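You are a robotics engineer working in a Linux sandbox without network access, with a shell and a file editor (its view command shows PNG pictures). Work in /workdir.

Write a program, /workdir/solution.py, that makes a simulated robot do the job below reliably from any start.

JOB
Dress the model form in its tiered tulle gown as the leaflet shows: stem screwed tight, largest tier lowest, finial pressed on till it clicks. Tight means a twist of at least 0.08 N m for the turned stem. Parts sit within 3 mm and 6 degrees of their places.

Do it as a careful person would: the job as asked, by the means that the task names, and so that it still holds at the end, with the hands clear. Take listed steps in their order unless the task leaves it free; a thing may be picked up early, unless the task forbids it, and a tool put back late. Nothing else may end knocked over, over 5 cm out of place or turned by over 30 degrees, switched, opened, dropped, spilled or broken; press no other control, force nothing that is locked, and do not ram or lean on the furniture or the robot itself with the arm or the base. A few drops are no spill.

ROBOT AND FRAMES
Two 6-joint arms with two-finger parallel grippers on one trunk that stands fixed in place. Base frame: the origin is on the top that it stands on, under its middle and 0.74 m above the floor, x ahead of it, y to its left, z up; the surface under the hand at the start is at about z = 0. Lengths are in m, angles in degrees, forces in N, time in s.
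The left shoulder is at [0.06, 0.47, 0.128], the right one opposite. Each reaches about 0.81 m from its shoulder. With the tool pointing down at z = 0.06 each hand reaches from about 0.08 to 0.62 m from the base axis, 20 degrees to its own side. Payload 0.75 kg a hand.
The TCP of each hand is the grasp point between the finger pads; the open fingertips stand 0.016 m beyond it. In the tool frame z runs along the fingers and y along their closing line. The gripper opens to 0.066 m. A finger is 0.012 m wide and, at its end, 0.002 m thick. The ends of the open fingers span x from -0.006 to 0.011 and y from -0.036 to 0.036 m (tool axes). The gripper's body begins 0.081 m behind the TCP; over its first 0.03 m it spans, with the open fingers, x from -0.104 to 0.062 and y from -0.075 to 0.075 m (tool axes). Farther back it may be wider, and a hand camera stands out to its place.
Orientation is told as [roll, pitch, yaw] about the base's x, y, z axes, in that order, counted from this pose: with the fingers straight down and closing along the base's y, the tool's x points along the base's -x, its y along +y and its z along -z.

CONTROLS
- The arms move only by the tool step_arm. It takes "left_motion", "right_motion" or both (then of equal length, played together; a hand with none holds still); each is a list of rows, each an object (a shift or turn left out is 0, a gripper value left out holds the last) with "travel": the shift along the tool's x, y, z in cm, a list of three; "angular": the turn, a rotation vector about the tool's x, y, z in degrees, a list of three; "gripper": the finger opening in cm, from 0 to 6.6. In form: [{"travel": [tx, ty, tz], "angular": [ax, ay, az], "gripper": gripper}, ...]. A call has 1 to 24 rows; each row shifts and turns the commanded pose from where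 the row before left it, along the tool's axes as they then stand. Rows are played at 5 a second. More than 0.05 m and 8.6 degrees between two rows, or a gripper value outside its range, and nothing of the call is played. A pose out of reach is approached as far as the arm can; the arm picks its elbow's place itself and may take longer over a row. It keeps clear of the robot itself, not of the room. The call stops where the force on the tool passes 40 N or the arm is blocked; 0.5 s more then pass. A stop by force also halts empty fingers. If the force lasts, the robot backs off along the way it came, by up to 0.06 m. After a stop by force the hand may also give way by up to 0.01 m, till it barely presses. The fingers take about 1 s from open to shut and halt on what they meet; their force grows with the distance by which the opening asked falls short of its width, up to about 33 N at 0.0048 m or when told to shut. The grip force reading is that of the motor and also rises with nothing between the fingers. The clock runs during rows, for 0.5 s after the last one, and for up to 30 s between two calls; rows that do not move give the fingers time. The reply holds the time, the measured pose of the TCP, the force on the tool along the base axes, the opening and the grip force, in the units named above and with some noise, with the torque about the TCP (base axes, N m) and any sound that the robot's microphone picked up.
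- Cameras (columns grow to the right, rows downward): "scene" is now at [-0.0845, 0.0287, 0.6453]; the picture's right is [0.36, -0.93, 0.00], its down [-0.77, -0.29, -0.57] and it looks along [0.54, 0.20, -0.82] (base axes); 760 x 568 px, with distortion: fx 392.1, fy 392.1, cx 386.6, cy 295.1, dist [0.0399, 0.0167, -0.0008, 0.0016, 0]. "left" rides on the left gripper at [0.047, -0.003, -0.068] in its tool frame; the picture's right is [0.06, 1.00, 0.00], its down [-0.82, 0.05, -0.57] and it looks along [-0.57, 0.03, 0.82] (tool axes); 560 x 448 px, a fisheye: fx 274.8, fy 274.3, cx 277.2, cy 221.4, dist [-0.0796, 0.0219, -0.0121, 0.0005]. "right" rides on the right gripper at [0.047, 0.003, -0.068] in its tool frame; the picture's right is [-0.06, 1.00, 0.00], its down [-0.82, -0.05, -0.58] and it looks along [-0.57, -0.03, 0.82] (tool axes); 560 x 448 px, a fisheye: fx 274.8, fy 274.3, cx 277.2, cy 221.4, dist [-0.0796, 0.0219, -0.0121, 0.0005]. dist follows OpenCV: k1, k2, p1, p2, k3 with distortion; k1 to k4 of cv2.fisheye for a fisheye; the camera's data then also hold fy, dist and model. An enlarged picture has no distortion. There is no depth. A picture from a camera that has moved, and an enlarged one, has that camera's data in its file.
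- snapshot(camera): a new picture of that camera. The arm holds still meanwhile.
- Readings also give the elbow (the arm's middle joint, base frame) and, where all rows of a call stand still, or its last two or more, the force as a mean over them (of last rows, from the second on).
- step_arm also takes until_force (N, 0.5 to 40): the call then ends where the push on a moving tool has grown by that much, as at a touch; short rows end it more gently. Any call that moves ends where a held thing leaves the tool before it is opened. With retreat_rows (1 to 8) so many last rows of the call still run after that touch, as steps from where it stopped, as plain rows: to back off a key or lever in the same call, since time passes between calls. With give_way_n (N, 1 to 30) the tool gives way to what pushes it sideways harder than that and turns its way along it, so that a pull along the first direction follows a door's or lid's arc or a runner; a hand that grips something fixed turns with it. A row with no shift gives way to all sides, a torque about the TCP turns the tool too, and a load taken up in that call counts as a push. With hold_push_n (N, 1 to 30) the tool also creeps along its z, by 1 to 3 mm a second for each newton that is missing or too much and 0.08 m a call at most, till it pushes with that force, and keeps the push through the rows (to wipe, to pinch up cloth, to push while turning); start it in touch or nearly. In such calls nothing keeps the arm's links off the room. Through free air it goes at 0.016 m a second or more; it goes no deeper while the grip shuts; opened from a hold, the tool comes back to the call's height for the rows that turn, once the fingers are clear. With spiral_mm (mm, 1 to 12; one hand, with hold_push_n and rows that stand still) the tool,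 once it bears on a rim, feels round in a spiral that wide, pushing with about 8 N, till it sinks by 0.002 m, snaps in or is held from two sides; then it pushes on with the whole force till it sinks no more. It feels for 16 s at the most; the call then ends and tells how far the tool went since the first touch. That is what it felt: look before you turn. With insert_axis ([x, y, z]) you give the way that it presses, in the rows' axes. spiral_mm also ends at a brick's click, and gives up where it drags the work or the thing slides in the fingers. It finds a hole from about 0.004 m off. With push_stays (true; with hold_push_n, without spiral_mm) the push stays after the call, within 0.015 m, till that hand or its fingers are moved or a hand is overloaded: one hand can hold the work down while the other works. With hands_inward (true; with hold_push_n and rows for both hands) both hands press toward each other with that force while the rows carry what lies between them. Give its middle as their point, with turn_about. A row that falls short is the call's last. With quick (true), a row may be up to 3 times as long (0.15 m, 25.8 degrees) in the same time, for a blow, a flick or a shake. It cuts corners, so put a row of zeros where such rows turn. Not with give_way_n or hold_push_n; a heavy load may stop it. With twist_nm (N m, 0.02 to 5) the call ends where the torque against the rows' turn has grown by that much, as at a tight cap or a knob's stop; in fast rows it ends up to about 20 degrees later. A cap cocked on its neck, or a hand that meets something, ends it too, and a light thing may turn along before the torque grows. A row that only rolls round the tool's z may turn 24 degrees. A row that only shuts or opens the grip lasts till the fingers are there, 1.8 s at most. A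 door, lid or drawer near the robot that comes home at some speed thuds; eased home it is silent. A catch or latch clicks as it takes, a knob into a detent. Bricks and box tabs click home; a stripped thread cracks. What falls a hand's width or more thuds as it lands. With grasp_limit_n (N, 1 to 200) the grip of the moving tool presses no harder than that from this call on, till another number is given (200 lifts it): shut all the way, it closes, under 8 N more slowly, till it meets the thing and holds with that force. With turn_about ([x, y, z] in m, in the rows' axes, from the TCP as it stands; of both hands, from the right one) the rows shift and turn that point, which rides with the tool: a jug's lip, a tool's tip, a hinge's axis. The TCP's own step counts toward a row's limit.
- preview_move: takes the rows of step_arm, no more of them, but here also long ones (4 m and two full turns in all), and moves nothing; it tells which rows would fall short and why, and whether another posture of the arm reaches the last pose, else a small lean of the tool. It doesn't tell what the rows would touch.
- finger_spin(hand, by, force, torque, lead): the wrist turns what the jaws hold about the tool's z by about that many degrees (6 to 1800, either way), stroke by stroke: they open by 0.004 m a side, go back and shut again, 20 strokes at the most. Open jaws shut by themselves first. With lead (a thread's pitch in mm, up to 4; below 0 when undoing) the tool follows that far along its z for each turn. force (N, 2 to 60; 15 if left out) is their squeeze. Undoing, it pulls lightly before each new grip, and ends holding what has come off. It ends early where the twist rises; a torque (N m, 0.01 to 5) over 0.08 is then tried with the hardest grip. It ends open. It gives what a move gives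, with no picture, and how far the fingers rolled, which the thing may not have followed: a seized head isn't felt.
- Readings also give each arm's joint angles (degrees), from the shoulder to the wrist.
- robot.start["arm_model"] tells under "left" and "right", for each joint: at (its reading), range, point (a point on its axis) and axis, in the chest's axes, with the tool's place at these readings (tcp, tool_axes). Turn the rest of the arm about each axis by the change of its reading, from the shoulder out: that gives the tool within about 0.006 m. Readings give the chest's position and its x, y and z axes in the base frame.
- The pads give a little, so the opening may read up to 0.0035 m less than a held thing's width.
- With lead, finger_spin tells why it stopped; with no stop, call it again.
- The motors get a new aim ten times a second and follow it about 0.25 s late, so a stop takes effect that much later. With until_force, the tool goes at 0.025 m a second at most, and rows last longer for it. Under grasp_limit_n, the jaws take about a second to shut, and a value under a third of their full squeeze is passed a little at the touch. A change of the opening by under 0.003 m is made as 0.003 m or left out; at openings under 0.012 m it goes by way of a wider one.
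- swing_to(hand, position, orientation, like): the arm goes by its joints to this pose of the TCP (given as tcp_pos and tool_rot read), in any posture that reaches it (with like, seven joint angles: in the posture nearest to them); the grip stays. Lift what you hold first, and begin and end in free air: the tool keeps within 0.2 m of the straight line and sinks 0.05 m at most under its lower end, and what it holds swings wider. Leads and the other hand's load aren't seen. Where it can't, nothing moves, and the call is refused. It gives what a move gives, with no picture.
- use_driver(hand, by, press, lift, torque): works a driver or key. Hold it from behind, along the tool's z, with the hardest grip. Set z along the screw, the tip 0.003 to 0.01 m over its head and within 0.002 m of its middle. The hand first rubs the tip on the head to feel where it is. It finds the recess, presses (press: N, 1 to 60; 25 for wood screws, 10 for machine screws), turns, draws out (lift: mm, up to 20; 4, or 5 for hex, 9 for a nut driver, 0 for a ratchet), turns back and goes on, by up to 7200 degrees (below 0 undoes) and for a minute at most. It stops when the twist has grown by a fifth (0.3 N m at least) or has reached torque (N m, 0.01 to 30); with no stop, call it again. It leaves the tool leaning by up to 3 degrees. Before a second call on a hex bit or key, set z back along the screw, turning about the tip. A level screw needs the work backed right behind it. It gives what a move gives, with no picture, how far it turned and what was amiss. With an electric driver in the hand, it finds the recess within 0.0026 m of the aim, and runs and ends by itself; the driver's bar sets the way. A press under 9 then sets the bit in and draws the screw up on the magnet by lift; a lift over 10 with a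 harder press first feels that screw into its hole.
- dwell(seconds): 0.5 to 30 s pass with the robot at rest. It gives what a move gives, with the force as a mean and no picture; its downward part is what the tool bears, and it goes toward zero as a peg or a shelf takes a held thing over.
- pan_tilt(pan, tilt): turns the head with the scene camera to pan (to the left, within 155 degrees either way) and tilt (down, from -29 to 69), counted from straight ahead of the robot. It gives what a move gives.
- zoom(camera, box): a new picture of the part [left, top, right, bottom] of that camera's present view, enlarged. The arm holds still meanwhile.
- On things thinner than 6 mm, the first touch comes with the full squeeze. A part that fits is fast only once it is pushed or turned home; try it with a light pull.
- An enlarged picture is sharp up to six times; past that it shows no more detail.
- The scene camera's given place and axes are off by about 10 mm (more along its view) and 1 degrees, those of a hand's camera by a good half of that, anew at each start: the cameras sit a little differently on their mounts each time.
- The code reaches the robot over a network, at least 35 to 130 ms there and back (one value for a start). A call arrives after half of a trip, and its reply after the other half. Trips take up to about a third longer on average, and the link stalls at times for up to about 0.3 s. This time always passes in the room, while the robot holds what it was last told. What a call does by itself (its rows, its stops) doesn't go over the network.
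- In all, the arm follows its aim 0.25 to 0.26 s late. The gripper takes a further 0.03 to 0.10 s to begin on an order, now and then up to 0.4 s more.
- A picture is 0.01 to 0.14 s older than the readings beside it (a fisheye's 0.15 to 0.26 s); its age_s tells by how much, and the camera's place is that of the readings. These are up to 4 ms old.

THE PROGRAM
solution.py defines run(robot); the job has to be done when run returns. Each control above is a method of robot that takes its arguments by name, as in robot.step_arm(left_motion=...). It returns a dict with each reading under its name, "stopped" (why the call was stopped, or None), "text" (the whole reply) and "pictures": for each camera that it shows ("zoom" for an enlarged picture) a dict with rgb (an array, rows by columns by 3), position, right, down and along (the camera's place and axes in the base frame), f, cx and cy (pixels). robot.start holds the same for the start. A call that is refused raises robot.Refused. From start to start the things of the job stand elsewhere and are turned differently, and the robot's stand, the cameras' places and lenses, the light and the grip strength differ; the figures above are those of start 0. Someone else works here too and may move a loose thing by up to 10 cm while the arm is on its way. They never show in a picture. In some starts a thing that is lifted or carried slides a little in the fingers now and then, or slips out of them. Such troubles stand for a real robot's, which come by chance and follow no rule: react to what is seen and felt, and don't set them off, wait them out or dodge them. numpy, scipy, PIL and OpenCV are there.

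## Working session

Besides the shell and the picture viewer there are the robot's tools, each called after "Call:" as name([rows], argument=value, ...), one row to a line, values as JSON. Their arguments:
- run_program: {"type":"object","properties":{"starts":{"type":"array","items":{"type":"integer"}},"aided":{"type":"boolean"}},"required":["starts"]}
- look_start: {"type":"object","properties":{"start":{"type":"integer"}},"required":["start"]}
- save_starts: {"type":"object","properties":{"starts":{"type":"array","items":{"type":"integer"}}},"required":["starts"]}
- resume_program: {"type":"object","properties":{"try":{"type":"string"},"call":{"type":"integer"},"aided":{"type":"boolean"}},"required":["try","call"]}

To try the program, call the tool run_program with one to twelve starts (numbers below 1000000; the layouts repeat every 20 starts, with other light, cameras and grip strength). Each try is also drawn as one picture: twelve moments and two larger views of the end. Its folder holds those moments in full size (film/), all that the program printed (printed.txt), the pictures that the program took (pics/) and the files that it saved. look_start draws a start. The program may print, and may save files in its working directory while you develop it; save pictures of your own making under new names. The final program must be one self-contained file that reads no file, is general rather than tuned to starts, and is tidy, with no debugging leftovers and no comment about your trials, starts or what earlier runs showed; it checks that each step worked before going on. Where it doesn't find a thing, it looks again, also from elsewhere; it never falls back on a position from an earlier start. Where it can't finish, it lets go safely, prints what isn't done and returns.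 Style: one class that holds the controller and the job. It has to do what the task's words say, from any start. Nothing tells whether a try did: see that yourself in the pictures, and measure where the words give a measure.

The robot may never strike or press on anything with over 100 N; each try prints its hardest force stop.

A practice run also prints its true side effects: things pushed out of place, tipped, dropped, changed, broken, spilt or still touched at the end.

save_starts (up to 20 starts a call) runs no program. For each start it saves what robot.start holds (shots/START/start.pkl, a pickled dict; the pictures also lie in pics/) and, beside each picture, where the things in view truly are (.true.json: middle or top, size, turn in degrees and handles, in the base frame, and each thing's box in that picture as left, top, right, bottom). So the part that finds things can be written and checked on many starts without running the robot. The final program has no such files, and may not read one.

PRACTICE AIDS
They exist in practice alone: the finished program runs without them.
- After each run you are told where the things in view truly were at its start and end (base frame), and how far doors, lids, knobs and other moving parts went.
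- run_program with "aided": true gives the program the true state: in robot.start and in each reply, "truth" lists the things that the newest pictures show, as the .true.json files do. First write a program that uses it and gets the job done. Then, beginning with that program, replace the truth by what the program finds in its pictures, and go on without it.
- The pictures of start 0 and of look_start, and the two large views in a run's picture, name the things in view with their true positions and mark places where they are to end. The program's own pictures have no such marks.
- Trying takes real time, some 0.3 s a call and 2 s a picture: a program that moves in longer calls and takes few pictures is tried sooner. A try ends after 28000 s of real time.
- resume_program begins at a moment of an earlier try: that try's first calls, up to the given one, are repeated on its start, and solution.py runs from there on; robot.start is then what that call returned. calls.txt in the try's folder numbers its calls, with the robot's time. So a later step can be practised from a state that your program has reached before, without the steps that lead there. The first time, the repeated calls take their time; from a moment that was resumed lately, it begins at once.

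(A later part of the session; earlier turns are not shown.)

```bash
cd /workdir/dev; cat src/g_job.py src/z_run.py
```

```text
    # ------------------------------------------------------------------------------ planning
    def holds(self, part, pivot, axis, cylinders, headroom=0.05, spare=0.006):
        """For each arm and slant, the best way to hold a part at a pose, and what it costs."""
        shape, axes = part.shape, approaches(part.shape, axis)
        tcp = np.array([grasp_point(shape, pivot, axis, grasp(shape, slant), ways)
                        for slant, ways in enumerate(axes)])
        lean = np.arctan2(-axes[..., 2, 0], -axes[..., 2, 2])
        opening = opening_for(shape.width / 1000)
        least, usual, greatest = np.radians(LEAN_RANGES[part.name])
        fits = (lean > least) & (lean < greatest) & (lowest_point(tcp, axes, opening) > -0.001)
        unusual = (lean - usual) ** 2 + 4 * abs(axes[..., 2, 1])
        unusual[ENDWISE:] += 2
        best = Record(pivot=pivot, axis=axis, cost=np.full((2, ENDWISE + 1), np.inf),
                      axes=np.zeros((2, ENDWISE + 1, 3, 3)))
        for hand, (side, arm) in enumerate(self.arms.items()):
            low = self.joints_for(side, tcp, axes)
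            high = self.joints_for(side, tcp + headroom * UP, axes)
            able = (fits & (joint_room(low) > 2 * DEG) & (joint_room(high) > 0)
                    & (base_distance(low) > 0.7 * BASE_ZONE))
            if not able.any():
                continue
            room = np.zeros(lean.shape)
            room[able] = self.clearance(side, low[able], hand_points(opening), cylinders)
            costs = (unusual + 3 * np.maximum(1 - room / 0.03, 0) ** 2
                     + posture_cost(low) + 0.3 * posture_cost(high)
                     + sum(np.exp(-4 * length(low - snag) ** 2) for snag in arm.snags))
            for slant, cost in enumerate(costs):
                for k in cost.argsort():
                    way = slant, k
                    if room[way] > spare and self.permitted(arm, tcp[way], axes[way]):
                        best.cost[hand, slant], best.axes[hand, slant] = cost[k], axes[way]
                        break
        return best

    def home(self, part):
        """Where a part's pivot belongs on the form."""
        top = self.tower[-1] if self.tower else self.parts['foot']
        return np.r_[top.pivot[:2], (part.shape.base + part.shape.pivot) / 1000]

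    def earlier(self, part):
        parts = list(self.parts.values())
        return parts[:parts.index(part)]

    def gown(self, part):
        """Cylinders around the form as it will be when a part's turn comes."""
        return [cylinder for other in self.earlier(part)
                for cylinder in hull_cylinders(other.shape, self.home(other), UP)]

    def form_holds(self, part, headroom):
        others = self.obstacles([part, *self.earlier(part)])
        goal = self.holds(part, self.home(part), UP, others, headroom)
        if part.name == 'stem':
            goal.cost[:, np.flatnonzero(SLANTS)] = np.inf
        elif part.name != 'finial':  # held aslant, a part hides the peg from the camera
            goal.cost[:, np.flatnonzero(SLANTS > 35 * DEG)] += 2
        return goal

    def free_spots(self, part, count=10):
        """Roomy places on the table, clear of where the gown will hang."""
        radius = max(part.shape.hull[0][0], part.shape.hull[-1][1] / 2) / 1000
        grid = np.mgrid[0.05:0.6:0.015, -0.3:0.7:0.015, 0:1].reshape(3, -1).T
        gown = (*self.home(part)[:2], HEM + 0.02, 1)
        bases = [(x, y, 0.16, 1) for x, y, _ in SHOULDER.values()]
        room = gap(grid, [*self.obstacles([part]), gown, *bases])
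        room = np.minimum(room, 0.02 - self.outside(grid))
        merit = np.minimum(room - radius, 0.06) - 0.02 * length(grid - part.pivot)
        merit[room - radius < 0.012] = -np.inf
        spots = []
        while len(spots) < count and merit.max() > -np.inf:
            spots.append(grid[merit.argmax()])
            merit[length(grid - spots[-1]) < 0.06] = -np.inf
        return spots

    def plan(self, part, to_form=True, detours=0):
        """The next move of a part: which hand takes it how, and how it puts it where. It goes by
        way of the table where it has to be turned or handed on, less readily after detours."""
        def link(a, b):
            return (a.cost + b.cost).min() + 1.5

        shape = part.shape
        goal = self.form_holds(part, (shape.mouth + shape.slide) / 1000 + 0.025)
        around = self.obstacles([part, *(self.tower if self.over_form(part) else [])])
        for skew in SKEWS:
            here = self.holds(part, part.pivot, spin(skew * UP) @ part.axis, around, spare=0.003)
            for arm, costs in zip(self.arms.values(), here.cost):
                if arm.load:
                    here.cost[:] = np.inf
                    costs[arm.load.slant] = 0
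            if here.cost.min() < np.inf:
                break
        routes = [(link(here, goal) if to_form else np.inf, goal)]
        if routes[0][0] > 3.5 + 2 * detours:
            spots, cylinders = self.free_spots(part), self.obstacles([part]) + self.gown(part)
            standing = [self.holds(part, spot + UP * shape.pivot / 1000, UP, cylinders)
                        for spot in spots]
            onward = [min([link(a, goal)] + [link(a, b) + link(b, goal) for b in standing])
                      for a in standing]
            routes += [(link(here, a) + rest, a) for a, rest in zip(standing, onward)]
            if abs(part.axis[2]) < 0.95 and min(cost for cost, _ in routes) > 8 + 3 * detours:
                tilt = min(np.radians(shape.tilts), key=lambda t: abs(np.cos(t) - part.axis[2]))
                ways = euler('ZY', np.arange(8) * 45 * DEG, tilt)[..., 2]
                lying = [self.holds(part, spot + UP * resting_height(shape, way), way, cylinders)
                         for spot in spots for way in ways]
                routes += [(link(here, a) + min([link(a, goal)] + [
                    link(a, b) + rest for b, rest in zip(standing, onward)]), a) for a in lying]
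        cost, there = min(routes, key=lambda route: route[0])
        if cost == np.inf:
            raise Setback(f'no hand can get at the {shape.label}')
        hand, slant = np.unravel_index((here.cost + there.cost).argmin(), here.cost.shape)
        return Record(side=list(self.arms)[hand], slant=slant, take=here.axes[hand, slant],
                      put=there.axes[hand, slant], pivot=there.pivot, axis=there.axis,
                      skew=spin(skew * UP), final=there is goal)

    def in_the_way(self, part):
        """Whether the gown would come down on a loose part, or keep the hands from it."""
        beside = length((hull_points(part.shape, part.pivot, part.axis) - self.home(part))[:, :2])
        if beside.min() < HEM + 0.008:
            return part.name not in ('stem', 'cage', 'largest') and len(self.tower) < 4
        if beside.min() > 0.2:
            return False
        others = self.obstacles([part, *self.earlier(part)])
        now, later = (self.holds(part, part.pivot, part.axis, cylinders).cost.min()
                      for cylinders in (self.obstacles([part]), others + self.gown(part)))
        return later > max(3, now + 2)

    # ------------------------------------------------------------------------------ handling
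    def squeeze(self, arm, opening, force=200):
        self.send(arm, [{'gripper': 100 * opening}, {'travel': [0, 0, 0]}], grasp_limit_n=force)

    def reach_for(self, arm, part, axes, grip):
        """Looks at a part from just above, and brings the open fingers round it."""
        shape, planned_axis, opening = part.shape, part.axis, opening_for(grip.width)
        tcp = grasp_point(shape, part.pivot, part.axis, grip, axes)
        self.travel(arm, self.joints_for(arm.side, tcp + 0.05 * UP, axes), grip=opening)
        fit = self.sight(arm.side, shape, part.pivot, part.axis, 0.015, 0.1)
        if not fit:
            part.lost, part.refuted = True, part.refuted[-2:] + [part.pivot]
            raise Setback(f'the {shape.label} is not where it was')
        self.note(part, fit)
        axes = align(planned_axis, part.axis) @ axes
        tcp = grasp_point(shape, part.pivot, part.axis, grip, axes)
        tcp[2] += max(0.001 - lowest_point(tcp, axes, opening), 0)
        self.settle(arm, tcp + 0.025 * UP, axes, 0.003)
        self.settle(arm, tcp, axes, 0.0008)

    def pick(self, part, move):
        """Takes a part and lifts it. Gives the arm that holds it."""
        arm, grip = self.use(move.side), grasp(part.shape, move.slant)
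        self.reach_for(arm, part, move.take, grip)
        self.squeeze(arm, 0, GRIP_FORCE)
        tcp, axes = self.tool_pose(arm.side)
        arm.load = Record(part=part, slant=move.slant, width=grip.width,
                          pivot=undo(axes, part.pivot - tcp),
                          axis=undo(axes, move.skew @ part.axis))
        part.mark = part.fit = None
        if self.shift(arm, 0.025 * UP, rest=2)[arm.side + '_mean force'][2] < -TOUCH:
            self.settle(arm, tcp, axes, 0.001)
            self.let_go(arm)
            raise Setback(f'the {part.shape.label} does not come free')
        self.check_load(arm)
        return arm

    @staticmethod
    def holding(arm):
        return abs(arm.width - arm.load.width) < 0.006

    def check_load(self, arm):
        """Measures how a part lies in the fingers, as it may have slid or swung in them. Gives
        whether its outline shows there."""
        load, shape = arm.load, arm.load.part.shape
        if not self.holding(arm):
            raise Setback(f'the {shape.label} is not in the fingers')
        tcp, axes = self.tool_pose(arm.side)
        pivot, axis = tcp + axes @ load.pivot, axes @ load.axis
        swung = spin(np.arange(-60, 61, 12)[:, None] * DEG * axes[:, 1]) @ axis
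        fit = (self.sight(arm.side, shape, pivot, axis, 0.008, 0.15)
               or self.sight(arm.side, shape, pivot, swung, 0.02, 0.15))
        if fit:
            pivot, seen_axis = self.seen_pose(fit)
            load.pivot = undo(axes, pivot - tcp)
            if load.part.name not in FLAT or angle_between(axis, seen_axis) > 6 * DEG:
                load.axis = undo(axes, seen_axis)
        return bool(fit)

    @staticmethod
    def carrying(load, pivot, axis, axes):
        """The tool's pose, with axes near these, that gives its load a pose."""
        axes = align(axes @ load.axis, axis) @ axes
        return pivot - axes @ load.pivot, axes

    def let_go(self, arm):
        """Opens the fingers and draws them up."""
        tcp, axes = self.tool_pose(arm.side)
        load, arm.load = arm.load, None
        if load:
            load.part.pivot, load.part.axis = tcp + axes @ load.pivot, axes @ load.axis
        self.squeeze(arm, opening_for(max(arm.width, 0.02)))
        self.follow(arm, self.rise(arm.side, arm.joints, tcp[2] + 0.04)[1:], rest=2)

    def set_down(self, arm, move):
        """Puts the load on the table; as it hangs, if it has swung far in the fingers."""
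        part, hanging = arm.load.part, move.put @ arm.load.axis
        if angle_between(hanging, move.axis) > 25 * DEG:
            move.axis, move.pivot[2] = hanging, resting_height(part.shape, hanging)
        tcp, axes = self.carrying(arm.load, move.pivot, move.axis, move.put)
        self.travel(arm, self.joints_for(arm.side, tcp + 0.03 * UP, axes))
        self.check_load(arm)
        tcp, axes = self.carrying(arm.load, move.pivot, move.axis, move.put)
        self.settle(arm, tcp + 0.004 * UP, axes, 0.002)
        self.shift(arm, (tcp[2] - 0.0015 - self.tool_pose(arm.side)[0][2]) * UP, rest=1)
        self.let_go(arm)
        fit = self.sight(arm.side, part.shape, part.pivot, move.axis, 0.015, 0.1)
        if not fit:
            part.lost = True
            raise Setback(f'the {part.shape.label} did not stay where it was put')
        self.note(part, fit)

    def to_stem(self, point, most=np.inf):
        """The level way from a point to the stem's axis, or so much of it."""
        way = (self.parts['stem'].pivot - point) * [1, 1, 0]
        return unit(way) * min(length(way), most)

    def lower(self, arm, tcp, axes, depth, play):
        """Lowers the load toward a pose, over a peg that begins depth higher and takes an offset
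        of play, till it bears. Once on the peg, it uses its play so that the form rises straight.
        Gives the height that is then left, or None if nothing bears it."""
        load = arm.load
        inward = 0 if load.part.name in UNFASTENED else self.to_stem(self.home(load.part), 0.001)
        mouth = on_axis(load.part.shape, load.pivot, load.axis, load.part.shape.mouth)
        home, free, bearing, corrections = tcp + axes @ mouth, 1.0, 0, 4
        for _ in range(30):
            now, now_axes = self.tool_pose(arm.side)
            miss = now + now_axes @ mouth - home
            over = miss[2] - depth
            if bearing > (0 if miss[2] < 0.002 or over > -0.001 else 1):
                return miss[2]
            if miss[2] < -0.005:
                return None
            step, aside = np.clip(0.5 * over, 0.0025, 0.03), 0
            if 0.001 < over < 0.005 and length(miss[:2]) > play and corrections:
                step, corrections = 0.0003, corrections - 1
            elif over < -0.004:
                step, aside = np.clip(miss[2] + 0.001, 0.002, 0.006), 1.5 * inward
            path = self.line(arm, tcp + aside + (miss[2] - step) * UP, axes)
            push = self.follow(arm, path, rest=2)[arm.side + '_mean force'][2]
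            if over - step > 0.004:
                free = np.clip(push, free, 4)
            bearing = bearing + 1 if push > free + 4.5 else 0
        raise Setback(f'the {load.part.shape.label} does not go down')

    def measure_peg(self, part, move):
        """Has the hand that is to fetch a part look at the peg first, as the part will hide it."""
        arm, below = self.use(move.side), self.tower[-1]
        tcp = grasp_point(part.shape, move.pivot, UP, grasp(part.shape), move.put)
        self.travel(arm, self.joints_for(arm.side, tcp + 0.04 * UP, move.put), grip=WIDE_OPEN)
        fit = self.sight(arm.side, below.shape, below.pivot, UP, 0.012)
        if fit:
            below.mark = None
            self.note(below, fit)

    def slide_on(self, arm, move):
        """Slides the load over the peg on top of the form."""
        part, below = arm.load.part, self.tower[-1]
        depth, play = part.shape.slide / 1000, 0.0008 if part.name in UNFASTENED else 0.0012
        tcp, axes = self.carrying(arm.load, self.home(part), UP, move.put)
        hover = (depth + part.shape.mouth / 1000 + 0.03) * UP
        self.travel(arm, self.joints_for(arm.side, tcp + hover, axes))
        for attempt in range(10):
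            if not self.check_load(arm):
                break
            if part.shape.mouth == 0:
                fit = self.sight(arm.side, WORN[below.name], below.pivot, UP, 0.006)
                if fit and fit.power > (0.36 if below.name in FLAT else 0.45):
                    below.mark = None if attempt else below.mark
                    self.note(below, fit)
                elif below.name == 'foot' and not fit:
                    break
            spiral = 0.7 * play * attempt ** 0.5 if attempt > 2 else 0
            aside = spiral * euler('ZY', 2.4 * attempt, 0)[:, 0]
            tcp, axes = self.carrying(arm.load, self.home(part) + aside, UP, move.put)
            left = self.lower(arm, tcp, axes, depth, play)
            if left is not None and left < depth - 0.0035:  # it may have slid in the fingers
                return
            self.follow(arm, self.line(arm, tcp + (depth + 0.03) * UP, axes), rest=2)
            if left is None:
                break
        raise Setback(f'the {part.shape.label} does not go onto the {below.shape.label}')

    # ------------------------------------------------------------------------------ fastening
    def take_on_form(self, part, grip):
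        """Brings the handiest open fingers round a part that is on the form. Gives their arm."""
        holds = self.form_holds(part, 0.075)
        if holds.cost.min() == np.inf:
            raise Setback(f'no hand can get at the {part.shape.label} on the form')
        hand, slant = np.unravel_index(holds.cost.argmin(), holds.cost.shape)
        arm = self.use(list(self.arms)[hand])
        self.reach_for(arm, part, align(UP, part.axis) @ holds.axes[hand, slant], grip)
        return arm

    def roll(self, arm, angle, lead=0):
        """Turns the wrist to an angle, along a thread. Gives the twist that it then feels."""
        turn = angle - arm.aim[5]
        sink, count = lead * turn / (2 * np.pi), int(abs(turn) / (23.5 * DEG)) + 1
        reply = self.send(arm, [{'travel': [0, 0, 100 * sink]},
                                *[{'angular': [0, 0, turn / DEG / count]}] * count])
        tcp, axes, _, _ = arm_chain(np.r_[arm.aim[:5], angle])
        arm.aim = arm_joints(tcp + sink * axes[:, 2], axes)
        return reply[arm.side + '_ft_torque'][2]

    def roll_range(self, arm):
        """Between which angles a wrist can turn freely where it is."""
        angles = np.arange(-140, 141, 10) * DEG
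        postures = np.c_[np.tile(arm.joints[:5], (len(angles), 1)), angles]
        room = self.clearance(arm.side, postures, hand_points(0.045), self.obstacles(
            [self.parts['foot'], self.parts['stem']]))
        tight = angles[(room < 0.008) | (joint_room(postures) < -2 * DEG)]
        return (tight[tight < arm.joints[5]].max(initial=-150 * DEG) + 10 * DEG,
                tight[tight > arm.joints[5]].min(initial=150 * DEG) - 10 * DEG)

    def stroke(self, arm, end):
        """Turns the gripped stem on, bearing on it lightly. Gives whether it has got tight."""
        sag, strains = arm.sag, []
        self.shift(arm, -0.003 * UP)
        # Strained any more often, the stem would roll out of fingers that slip.
        while arm.aim[5] < end - 4 * DEG and len(strains) < 3 and max(strains, default=0) < FIRM:
            angle = min(arm.aim[5] + (8 if strains else 18) * DEG, end)
            twists = [self.roll(arm, angle, THREAD_LEAD)]
            while len(twists) < 5 and np.mean(twists) > 0.7 * TIGHT:
                twists.append(self.robot.dwell(seconds=0.5)[arm.side + '_ft_torque'][2])
            if len(twists) == 5:
                strains.append(np.mean(twists))
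        arm.sag = sag
        self.shift(arm, 0.0003 * UP)
        return max(strains, default=0) > TIGHT

    def screw(self, part):
        """Turns the stem down, stroke by stroke, till it is tight."""
        arm = self.take_on_form(part, grasp(part.shape))
        first, last = self.roll_range(arm)
        for _ in range(int(2000 * DEG / max(last - first, 60 * DEG))):
            self.roll(arm, first)
            fit = self.sight(arm.side, part.shape, part.pivot, UP, 0.006)
            centre = self.seen_pose(fit)[0] if fit else part.pivot
            _, axes = self.tool_pose(arm.side)
            self.settle(arm, np.r_[centre[:2], self.home(part)[2] + 0.002 + PINCH],
                        align(axes[:, 2], -UP) @ axes, 0.0008)
            self.squeeze(arm, 0)
            if abs(arm.width - part.shape.width / 1000) > 0.005:
                raise Setback('the stem is not in the fingers')
            if self.stroke(arm, last):
                self.let_go(arm)
                self.look_after(arm, part)
                return
            self.squeeze(arm, opening_for(arm.width))
        raise Setback('the stem does not get tight')

    def take_knob(self, part):
        """Grips the finial by its knob, over its shoulder. Gives the arm and the tool's pose."""
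        arm = self.take_on_form(part, FINIAL_KNOB)
        self.squeeze(arm, 0)
        if arm.width < 0.007:
            raise Setback('the finial is not in the fingers')
        return arm, *self.tool_pose(arm.side)

    def press(self, part):
        """Pushes the finial down till it clicks."""
        arm, tcp, axes = self.take_knob(part)
        for _ in range(40):
            sunk = tcp[2] - self.tool_pose(arm.side)[0][2]
            reply = self.follow(arm, self.line(arm, tcp - (sunk + 0.002) * UP, axes), rest=2)
            if self.clicked or sunk > 0.01 or reply[arm.side + '_mean force'][2] > 36:
                break
        for _ in range(8):
            reply = self.follow(arm, self.line(arm, tcp + 0.001 * UP, axes), rest=2)
            if reply[arm.side + '_mean force'][2] < 8:
                break
        self.let_go(arm)
        if not self.clicked:
            raise Setback('the finial does not click')
        self.look_after(arm, part)

    def straighten(self, part):
        """Eases the finial over the stem, if the parts between have shifted in their play."""
        for _ in range(3):
            if length(self.to_stem(part.pivot)) < 0.0018:
                return
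            arm, tcp, axes = self.take_knob(part)
            self.settle(arm, tcp + self.to_stem(part.pivot, 0.003), axes, 0.0006)
            self.let_go(arm)
            self.look_after(arm, part)

    # ------------------------------------------------------------------------------ the job
    def sits(self, part, fit, rise=0):
        """Whether a sighting shows a part on its peg and no more than rise over its place."""
        pivot, axis = self.seen_pose(fit)
        eye, _ = self.camera_pose(fit.camera, fit.reading)
        ray, miss = unit(pivot - eye), pivot - self.home(part)
        miss = miss - ray * np.clip((miss - rise * UP) @ ray, -0.0015, 0.0015)
        return (length(miss[:2]) < 0.005 and -0.003 < miss[2] < rise + 0.002
                and angle_between(axis, UP) < (8 if part.name in FLAT else 5) * DEG)

    def look_after(self, arm, part):
        """Measures a part that a hand has just left on the form."""
        fit = self.sight(arm.side, WORN[part.name], self.home(part), UP, 0.01)
        if not fit or not self.sits(part, fit, UNFASTENED.get(part.name, 0)):
            fit = self.look_on_form(part)
        if not fit:
            part.lost = True
            raise Setback(f'the {part.shape.label} did not stay on the form')
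        self.note(part, fit)

    def put_on(self, part):
        """Brings a part onto the form, unless it is there already, and fastens it."""
        rise = UNFASTENED.get(part.name, 0)
        if not (part.fit and self.sits(part, part.fit, rise)):
            for detours in range(5):
                move = self.plan(part, detours=detours)
                if move.final and part.shape.mouth and not self.over_form(part):
                    self.measure_peg(part, move)
                arm = self.pick(part, move)
                if move.final:
                    break
                self.set_down(arm, move)
            else:
                raise Setback(f'the {part.shape.label} does not get to the form')
            self.clicked = False
            self.slide_on(arm, move)
            self.let_go(arm)
            self.look_after(arm, part)
        if part.name == 'stem' and self.sits(part, part.fit, rise):
            self.screw(part)
        elif part.name == 'finial' and self.sits(part, part.fit, rise):
            self.press(part)
            self.straighten(part)
        if not self.sits(part, part.fit):
            raise Setback(f'the {part.shape.label} does not sit in its place')
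        self.tower.append(part)
        self.note(part, part.fit)

    def put_aside(self, part):
        """Moves a part away from the form, if there is room for it yet."""
        try:
            move = self.plan(part, to_form=False)
        except Setback:
            return
        self.set_down(self.pick(part, move), move)

    def prepare(self):
        """Finds the parts and calibrates the arms on them."""
        self.park_both()
        if self.area is None:
            self.read(self.robot.pan_tilt(pan=20, tilt=57))
            self.lenses['scene'] = self.robot.snapshot(camera='scene')['pictures']['scene']
            self.search_by_head()
            if len(self.lost_parts()) > 4:
                raise Setback('too few of the parts are in sight')
            self.ground = self.covered()
            self.area = ConvexHull(self.ground)
        for side in ('right', 'left'):
            if not self.arms[side].calibrated:
                self.calibrate_arm(self.use(side))
                self.check_table()

    def covered(self):
        """Points of the table that outline the parts."""
        return np.vstack([hull_points(part.shape, part.pivot, part.axis)[:, :2]
                          for part in self.parts.values() if not part.lost])

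    def next_part(self):
        return list(self.parts.values())[len(self.tower)]

    def step(self):
        """Makes sure of where everything is, and does the leaflet's next step."""
        if not all(arm.calibrated for arm in self.arms.values()):
            self.prepare()
        self.park_both()
        self.check_form()
        self.check_table()
        part = self.next_part()
        if part.name == 'foot':
            self.search_by_hand(part)
            self.tower.append(part)
            return
        for other in self.lost_parts():
            self.search_by_hand(other)
        self.area = ConvexHull(np.vstack([self.ground, self.covered()]))
        for other in list(self.parts.values())[len(self.tower) + 1:]:
            if len(self.tower) > 1 and self.in_the_way(other):
                self.put_aside(other)
        self.put_on(part)

    def free_hands(self):
        """Sets down what the hands still hold, opens them and takes them out of the way."""
        self.read(self.robot.dwell(seconds=0.5))
        for arm in self.arms.values():
            if self.from_parked(arm) > 4 * DEG:
                arm.snags.append(arm.joints)
            if arm.adrift:
                self.realign(arm)
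            if arm.load and self.holding(arm):
                self.set_down(arm, self.plan(arm.load.part, to_form=False))
            elif arm.load:
                part, arm.load = arm.load.part, None
                part.lost, part.pivot = True, self.tool_pose(arm.side)[0]
            if arm.width < 0.04:
                self.squeeze(arm, 0.045)
        self.park_both()

    def attempt(self, action):
        """Whether an action goes through without a setback."""
        try:
            action()
        except (Setback, self.robot.Refused) as trouble:
            print(f'Setback: {trouble}')
            return False
        return True

    def dress(self):
        """Does the job. After a setback it frees its hands, looks round and tries again."""
        setbacks, free = 0, True
        while len(self.tower) < len(self.parts) and setbacks < 20:
            free = self.attempt(self.step if free else self.free_hands)
            setbacks += not free
        for _ in range(4):
            if self.attempt(self.free_hands):
                break
        missing = [part.shape.label for part in self.parts.values() if part not in self.tower]
        print('Not done: ' + ', '.join(missing) if missing else 'The form is dressed.')


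def run(robot):
    Dresser(robot).dress()
```

```bash
cd /workdir/dev; cat src/b_geom.py src/f_find.py; cat /tmp/ed.py
```

```text
# ---------------------------------------------------------------------------------- geometry
def length(vectors):
    return np.linalg.norm(vectors, axis=-1)


def unit(vectors):
    return vectors / np.maximum(length(vectors)[..., None], 1e-15)


def spin(vectors):
    return Rotation.from_rotvec(vectors).as_matrix()


def euler(order, *angles):
    angles = np.stack(np.broadcast_arrays(*angles), -1)
    rotations = Rotation.from_euler(order, angles.reshape(-1, len(order))).as_matrix()
    return rotations.reshape(*angles.shape[:-1], 3, 3)


def apply(rotations, vectors):
    return np.einsum('...ij,...j->...i', rotations, vectors)


def undo(rotations, vectors):
    return np.einsum('...ji,...j->...i', rotations, vectors)


def angle_between(a, b):
    return np.arctan2(length(np.cross(a, b)), np.sum(a * b, -1))


def align(a, b):
    """The least rotation that turns direction a into b."""
    about = unit(np.cross(a, b) + np.cross(a, [1e-8, 2e-8, 3e-8]))
    return spin(about * angle_between(a, b)[..., None])


def tool_axes(heading, lean):
    """Fingers down with the camera facing along heading, then leant to point that way."""
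    return euler('ZY', heading, -np.asarray(lean)) @ TOOL_DOWN


def arm_chain(joints):
    """TCP, tool axes, wrist and elbow, told from the shoulder."""
    turn, lift, bend, twist, pitch, roll = np.moveaxis(joints, -1, 0)
    elbow = euler('ZY', turn, lift) @ UPPER_ARM
    forearm = euler('ZY', turn, lift + bend)
    wrist = elbow + FOREARM * forearm[..., 2]
    axes = forearm @ euler('ZYZ', twist, pitch, roll)
    return wrist + HAND * axes[..., 2], axes, wrist, elbow


def arm_joints(tcp, axes):
    """The inverse of arm_chain. Out of reach, the arm is stretched toward the pose."""
    wrist = tcp - HAND * axes[..., 2]
    upper, span = length(UPPER_ARM), length(wrist)
    kink = np.arctan2(UPPER_ARM[0], UPPER_ARM[2])
    at_shoulder = np.clip((upper ** 2 + span ** 2 - FOREARM ** 2) / (2 * upper * span), -1, 1)
    at_elbow = np.clip((upper ** 2 + FOREARM ** 2 - span ** 2) / (2 * upper * FOREARM), -1, 1)
    turn = np.arctan2(wrist[..., 1], wrist[..., 0])
    lift = np.arctan2(length(wrist[..., :2]), wrist[..., 2]) - np.arccos(at_shoulder) - kink
    bend = np.pi - np.arccos(at_elbow) + kink
    rest = np.swapaxes(euler('ZY', turn, lift + bend), -1, -2) @ axes
    return np.stack([turn, lift, bend, np.arctan2(rest[..., 1, 2], rest[..., 0, 2]),
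                     np.arccos(np.clip(rest[..., 2, 2], -1, 1)),
                     np.arctan2(rest[..., 2, 1], -rest[..., 2, 0])], -1)


def joint_room(joints):
    """The least angle by which a joint stays within its range; below 0 if one doesn't."""
    room = np.minimum(joints - JOINT_LOW, JOINT_HIGH - joints).min(-1)
    # With the long side of the gripper toward the forearm, the wrist folds less far.
    folded = np.where(abs(joints[..., 5]) > 90 * DEG, 110 * DEG - joints[..., 4], np.inf)
    return np.minimum(room, folded)


def posture_cost(joints):
    """How awkward postures are: a joint near its limit, or the wrist turned far."""
    cramped = np.maximum(1 - joint_room(joints) / (15 * DEG), 0)
    return 2 * cramped ** 2 + 0.15 * joints[..., 5] ** 2 + 0.3 * joints[..., 3] ** 2


def base_distance(joints):
    """How far the body of a gripper is from the foot of its arm."""
    tcp, axes, _, _ = arm_chain(joints)
    return length(tcp - 0.08 * axes[..., 2] + 0.113 * UP)


def pose_steps(path):
    """The shifts and turns (degrees) along a path of joint angles, each in the tool's axes."""
    tcp, axes, _, _ = arm_chain(path)
    turns = Rotation.from_matrix(np.swapaxes(axes[:-1], 1, 2) @ axes[1:])
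    return undo(axes[:-1], np.diff(tcp, axis=0)), turns.as_rotvec(degrees=True)


def motion_rows(path):
    return [{'travel': (100 * shift).tolist(), 'angular': turn.tolist()}
            for shift, turn in zip(*pose_steps(path))]


def hand_points(opening):
    """Points on the fingers, the camera and the body of a gripper, in tool axes."""
    points = [(x, side * (opening / 2 + y), z) for side in (-1, 1)
              for z, half, thick in ((0.016, 0.005, 0.003), (-0.005, 0.01, 0.012),
                                     (-0.03, 0.014, 0.022), (-0.055, 0.018, 0.03))
              for x in (-half, max(half, 0.011)) for y in (0, thick)]
    points += [(x, y, -0.066) for x in (0.035, 0.056) for y in (-0.015, 0.015)]
    points += [(x, y, z) for x in np.linspace(-0.104, 0.062, 7)
               for y in np.linspace(-0.075, 0.075, 6) for z in (-0.081, -0.125)
               if z > -0.1 or abs(y) > 0.07 or not -0.1 < x < 0.06]
    points += [(x, y, -0.17) for x in (-0.04, 0.04) for y in (-0.04, 0.04)]
    return np.array(points)


def lowest_point(tcp, axes, opening):
    return tcp[..., 2] + (axes[..., 2, :] @ hand_points(opening).T).min(-1)


def on_axis(shape, pivot, axis, height):
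    """The point of a part's axis at a height (mm) over its bottom."""
    return pivot + axis * (height - shape.pivot) / 1000


def grasp(shape, slant=0):
    """How a part is held: at which height (mm) and width, and how far beyond the TCP."""
    if slant == ENDWISE:
        top = shape.hull[-1][1]
        return Record(height=top / 2, width=top / 1000, beyond=PINCH - 0.003)
    return Record(height=shape.grip, width=shape.width / 1000, beyond=PINCH)


def opening_for(width):
    return min(width + 0.018, WIDE_OPEN)


def grasp_point(shape, pivot, axis, grip, axes):
    """Where the TCP is when it holds a part."""
    return on_axis(shape, pivot, axis, grip.height) - grip.beyond * axes[..., 2]


def approaches(shape, axis):
    """For each slant, tool axes that are turned about a part's axis in several ways."""
    slanted = tool_axes(0, SLANTS)[:, None]
    if abs(axis[2]) > 0.95:
        return align(UP, axis) @ euler('ZY', np.arange(36) * 10 * DEG, 0) @ slanted
    level = unit(np.cross(UP, axis))
    rolls = np.add.outer([0, 180], [0, -8, 8, -15, 15, -22, 22]).ravel() * DEG
    axes = np.c_[np.cross(level, axis), level, axis] @ euler('ZY', rolls, 0) @ slanted
    if grasp(shape, ENDWISE).width > WIDE_OPEN - 0.01:
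        return axes
    headings = np.arctan2(level[1], level[0]) + np.repeat([0, np.pi], 7)
    leans = np.tile([-35, -27, -20, -10, 10, 22, 35], 2) * DEG
    return np.vstack([axes, [tool_axes(headings, leans)]])


def ring_points(shape, rings, axis, count):
    """Points on rings (radius, height) around a part's axis, told from its pivot."""
    around = np.arange(count) * 2 * np.pi / count
    points = [(r * np.cos(a), r * np.sin(a), z - shape.pivot) for r, z in rings for a in around]
    return np.array(points) @ align(UP, axis).T / 1000


def resting_height(shape, axis):
    """The height of a part's pivot when it rests on the table."""
    return -ring_points(shape, shape.body, axis, 20)[:, 2].min()


def middle_of(shape, pivot, axis):
    return on_axis(shape, pivot, axis, np.mean(shape.body, 0)[1])


def hull_points(shape, pivot, axis):
    return pivot + ring_points(shape, [(shape.hull[0][0], 0)] + shape.hull, axis, 10)


def hull_cylinders(shape, pivot, axis):
    """Upright cylinders (x, y, radius, top) that enclose a part."""
    if axis[2] > 0.95:
        return [(*pivot[:2], r / 1000, on_axis(shape, pivot, UP, z)[2]) for r, z in shape.hull]
    levels = [(shape.hull[0][0], 0)] + shape.hull
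    balls = [(on_axis(shape, pivot, axis, z), r / 1000) for r, z in levels]
    return [(*middle[:2], r, middle[2] + r) for middle, r in balls]


def gap(points, cylinders):
    """The distance of each point from the nearest cylinder; below 0 inside one."""
    x, y, radius, top = np.array(cylinders, 'f4').T
    points = points.astype('f4')[..., None]
    beside = np.hypot(points[..., 0, :] - x, points[..., 1, :] - y) - radius
    return np.maximum(beside, points[..., 2, :] - top).min(-1)


    # ------------------------------------------------------------------------------ finding
    def survey(self, camera, points, radius):
        """Wide views round these points, with their colours told apart."""
        views = list(filter(None, (self.view(camera, point, radius) for point in points)))
        for view in views:
            view.colours = colour_shares(view)
        return views

    def hidden(self, eye, point, but=()):
        """Whether a point lies in or, seen from the eye, behind a part or an arm's base."""
        ray = point + np.linspace(0, 0.6, 40)[:, None] * (eye - point)
        return gap(ray, self.obstacles(but)[1:]).min() < -0.003

    def guesses(self, views, part, tilt):
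        """Places at which both the colours and the outline of a part show in the views."""
        shape, guesses = part.shape, []
        fan = spin(np.arange(-21, 22, 7)[:, None] * DEG * UP) if tilt else np.eye(3)
        reach = 0.022 if part.name == 'bodice' else 0.005 + shape.hull[0][0] / 5000
        rows = np.vstack([likely_places(view, shape, tilt) for view in views])
        for _ in range(20 if tilt else 8):
            if len(rows) == 0:
                break
            pivot, axis = rows[rows[:, 0].argmax(), 1:].reshape(2, 3)
            alike = length(rows[:, 1:4] - pivot) < 0.008 + shape.hull[0][0] / 1200
            rows = rows[~alike | (rows[:, 4:] @ axis < 0.85)]
            middle = middle_of(shape, pivot, axis)
            view = min(views, key=lambda view: abs(
                pixels(view, (middle - view.place) @ view.axes) / view.size - 0.5).max())
            fit = (not self.hidden(view.place, middle)
                   and self.fit_in(view, shape, pivot, fan @ axis, reach, 0.2 if tilt else 0.03))
            if not fit or fit.power < 0.36:
                continue
            pivot, axis = self.resting_pose(part, fit)
            like = likeness(view, shape, pivot, axis)[0]
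            refuted = any(length(pivot - place) < 0.02 for place in part.refuted)
            if like > 0.22 and not (refuted and view.camera == 'scene'):
                merit = like ** 2 * fit.power ** 3 * (1 if tilt == shape.tilts[0] else 0.6)
                guesses.append(Record(part=part, fit=fit, merit=merit,
                                      offset=middle_of(shape, pivot, axis) - view.place))
        return guesses

    def identify(self, views, parts):
        """Shares out the things in the views among these parts, and looks at each closely."""
        for view in views:
            view.place, view.axes = self.camera_pose(view.camera, view.reading)
        guesses = [guess for part in parts for tilt in part.shape.tilts if views
                   for guess in self.guesses(views, part, tilt)]
        things, scores, chosen = [], np.zeros((len(parts), len(guesses))), {}
        for guess in sorted(guesses, key=lambda guess: -guess.merit):
            near = [k for k, ray in enumerate(things) if length(np.cross(ray, guess.offset)) < 0.03]
            if not near:
                things.append(unit(guess.offset))
            cell = parts.index(guess.part), near[0] if near else len(things) - 1
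            if cell not in chosen:
                scores[cell], chosen[cell] = guess.merit, guess
        for cell in zip(*linear_sum_assignment(scores, maximize=True)):
            if cell in chosen:
                part, fit = chosen[cell].part, chosen[cell].fit
                fit = self.sight(fit.camera, part.shape, *self.resting_pose(part, fit), 0.004)
                if fit:
                    self.note(part, fit)

    def lost_parts(self):
        return [part for part in self.parts.values() if part.lost]

    def search_by_head(self):
        if self.lost_parts():
            self.park_both()
            tiles = [np.array([x, y, 0.03]) for x in (0.15, 0.4) for y in (-0.1, 0.18, 0.46)]
            views = self.survey('scene', tiles, 0.2)
            if not self.sightings:  # the foot's size tells how far the table is
                self.identify(views, [self.parts['foot']])
            self.identify(views, self.lost_parts())

    def look_from(self, point, distance, variant=0):
        """Takes a hand's camera to an easy viewpoint of a point. Gives its arm, or None."""
        options = []
        for arm in self.arms.values():
            joints = self.viewpoints(arm, point, distance)
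            if len(joints):
                costs = posture_cost(joints) + 0.1 * length(joints - arm.joints)
                eyes, _ = self.camera_pose(arm.side, joints)
                options += [(cost, arm.side, posture) for cost, posture, eye
                            in zip(costs, joints, eyes) if not self.hidden(eye, point + 0.02 * UP)]
        if not options:
            return None
        options.sort(key=lambda option: option[0])
        _, side, posture = options[7 * variant % len(options)]
        self.travel(self.use(side), posture, grip=WIDE_OPEN)
        return self.arms[side]

    def search_by_hand(self, part):
        """Looks for a part where it was, then where the head can't see, then all over."""
        eye, _ = self.camera_pose('scene')
        grid = np.mgrid[0.08:0.53:0.04, -0.24:0.63:0.04, 0.02:1].reshape(3, -1).T
        grid = grid[gap(grid, self.obstacles()) > 0.015]
        urgency = np.array([self.hidden(eye, spot) for spot in grid]) - length(grid - part.pivot)
        spot = part.pivot * [1, 1, 0] + 0.02 * UP
        while part.lost and len(grid):
            arm = self.look_from(spot, 0.16)
            if arm:
                self.identify(self.survey(arm.side, [spot], 0.14), self.lost_parts())
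            unseen = length(grid - spot) > (0.085 if arm else 0.01)
            grid, urgency = grid[unseen], urgency[unseen]
            spot = grid[urgency.argmax()] if len(grid) else None
        if part.lost:
            raise Setback(f'the {part.shape.label} is nowhere to be seen')

    def check_table(self):
        """Looks whether the loose parts are where they were, and seeks those that aren't."""
        self.park_both()
        view, = self.survey('scene', [TABLE_MIDDLE], 0.42)
        for part in self.parts.values():
            shape, pivot, axis = part.shape, part.pivot, part.axis
            if (not part.lost and part not in self.tower
                    and not self.hidden(view.place, middle_of(shape, pivot, axis), [part])
                    and likeness(view, shape, pivot, axis)[0] < 0.45):
                part.lost = not self.sight('scene', shape, pivot, axis, 0.004)
        self.search_by_head()

    def look_on_form(self, part):
        """Seeks a part at its place on the form with a hand's camera."""
        for variant in range(2):
            arm = self.look_from(self.home(part) + 0.01 * UP, 0.07, variant)
            fit = arm and self.sight(arm.side, WORN[part.name], self.home(part), UP, 0.02, 0.2)
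            if fit and fit.power > 0.36 and self.seen_pose(fit)[0][2] > self.home(part)[2] - 0.004:
                return fit
        return None

    def over_form(self, part):
        return bool(self.tower) and length((part.pivot - self.home(part))[:2]) < 0.03

    def check_form(self):
        """Measures the top of the form afresh. A part that is gone from there counts as lost."""
        part = self.next_part()
        if self.tower and (part.lost or self.over_form(part)):
            fit = self.look_on_form(part)
            part.lost = not fit
            if fit:
                self.note(part, fit)
                if part.name != 'stem':  # any other part hides the one under it
                    return
        while self.tower:
            top = self.tower[-1]
            fit = (self.sight('scene', WORN[top.name], top.pivot, UP, 0.008)
                   or self.look_on_form(top))
            if fit:
                self.note(top, fit)
                return
            self.tower.pop().lost = True

import re
def sub(f, a, b, n=1):
    p='/workdir/dev/src/'+f; s=open(p).read()
    assert s.count(a)>=1, (f, a)
    assert s.count(a)==n, (f, a, s.count(a))
    open(p,'w').write(s.replace(a,b))
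```

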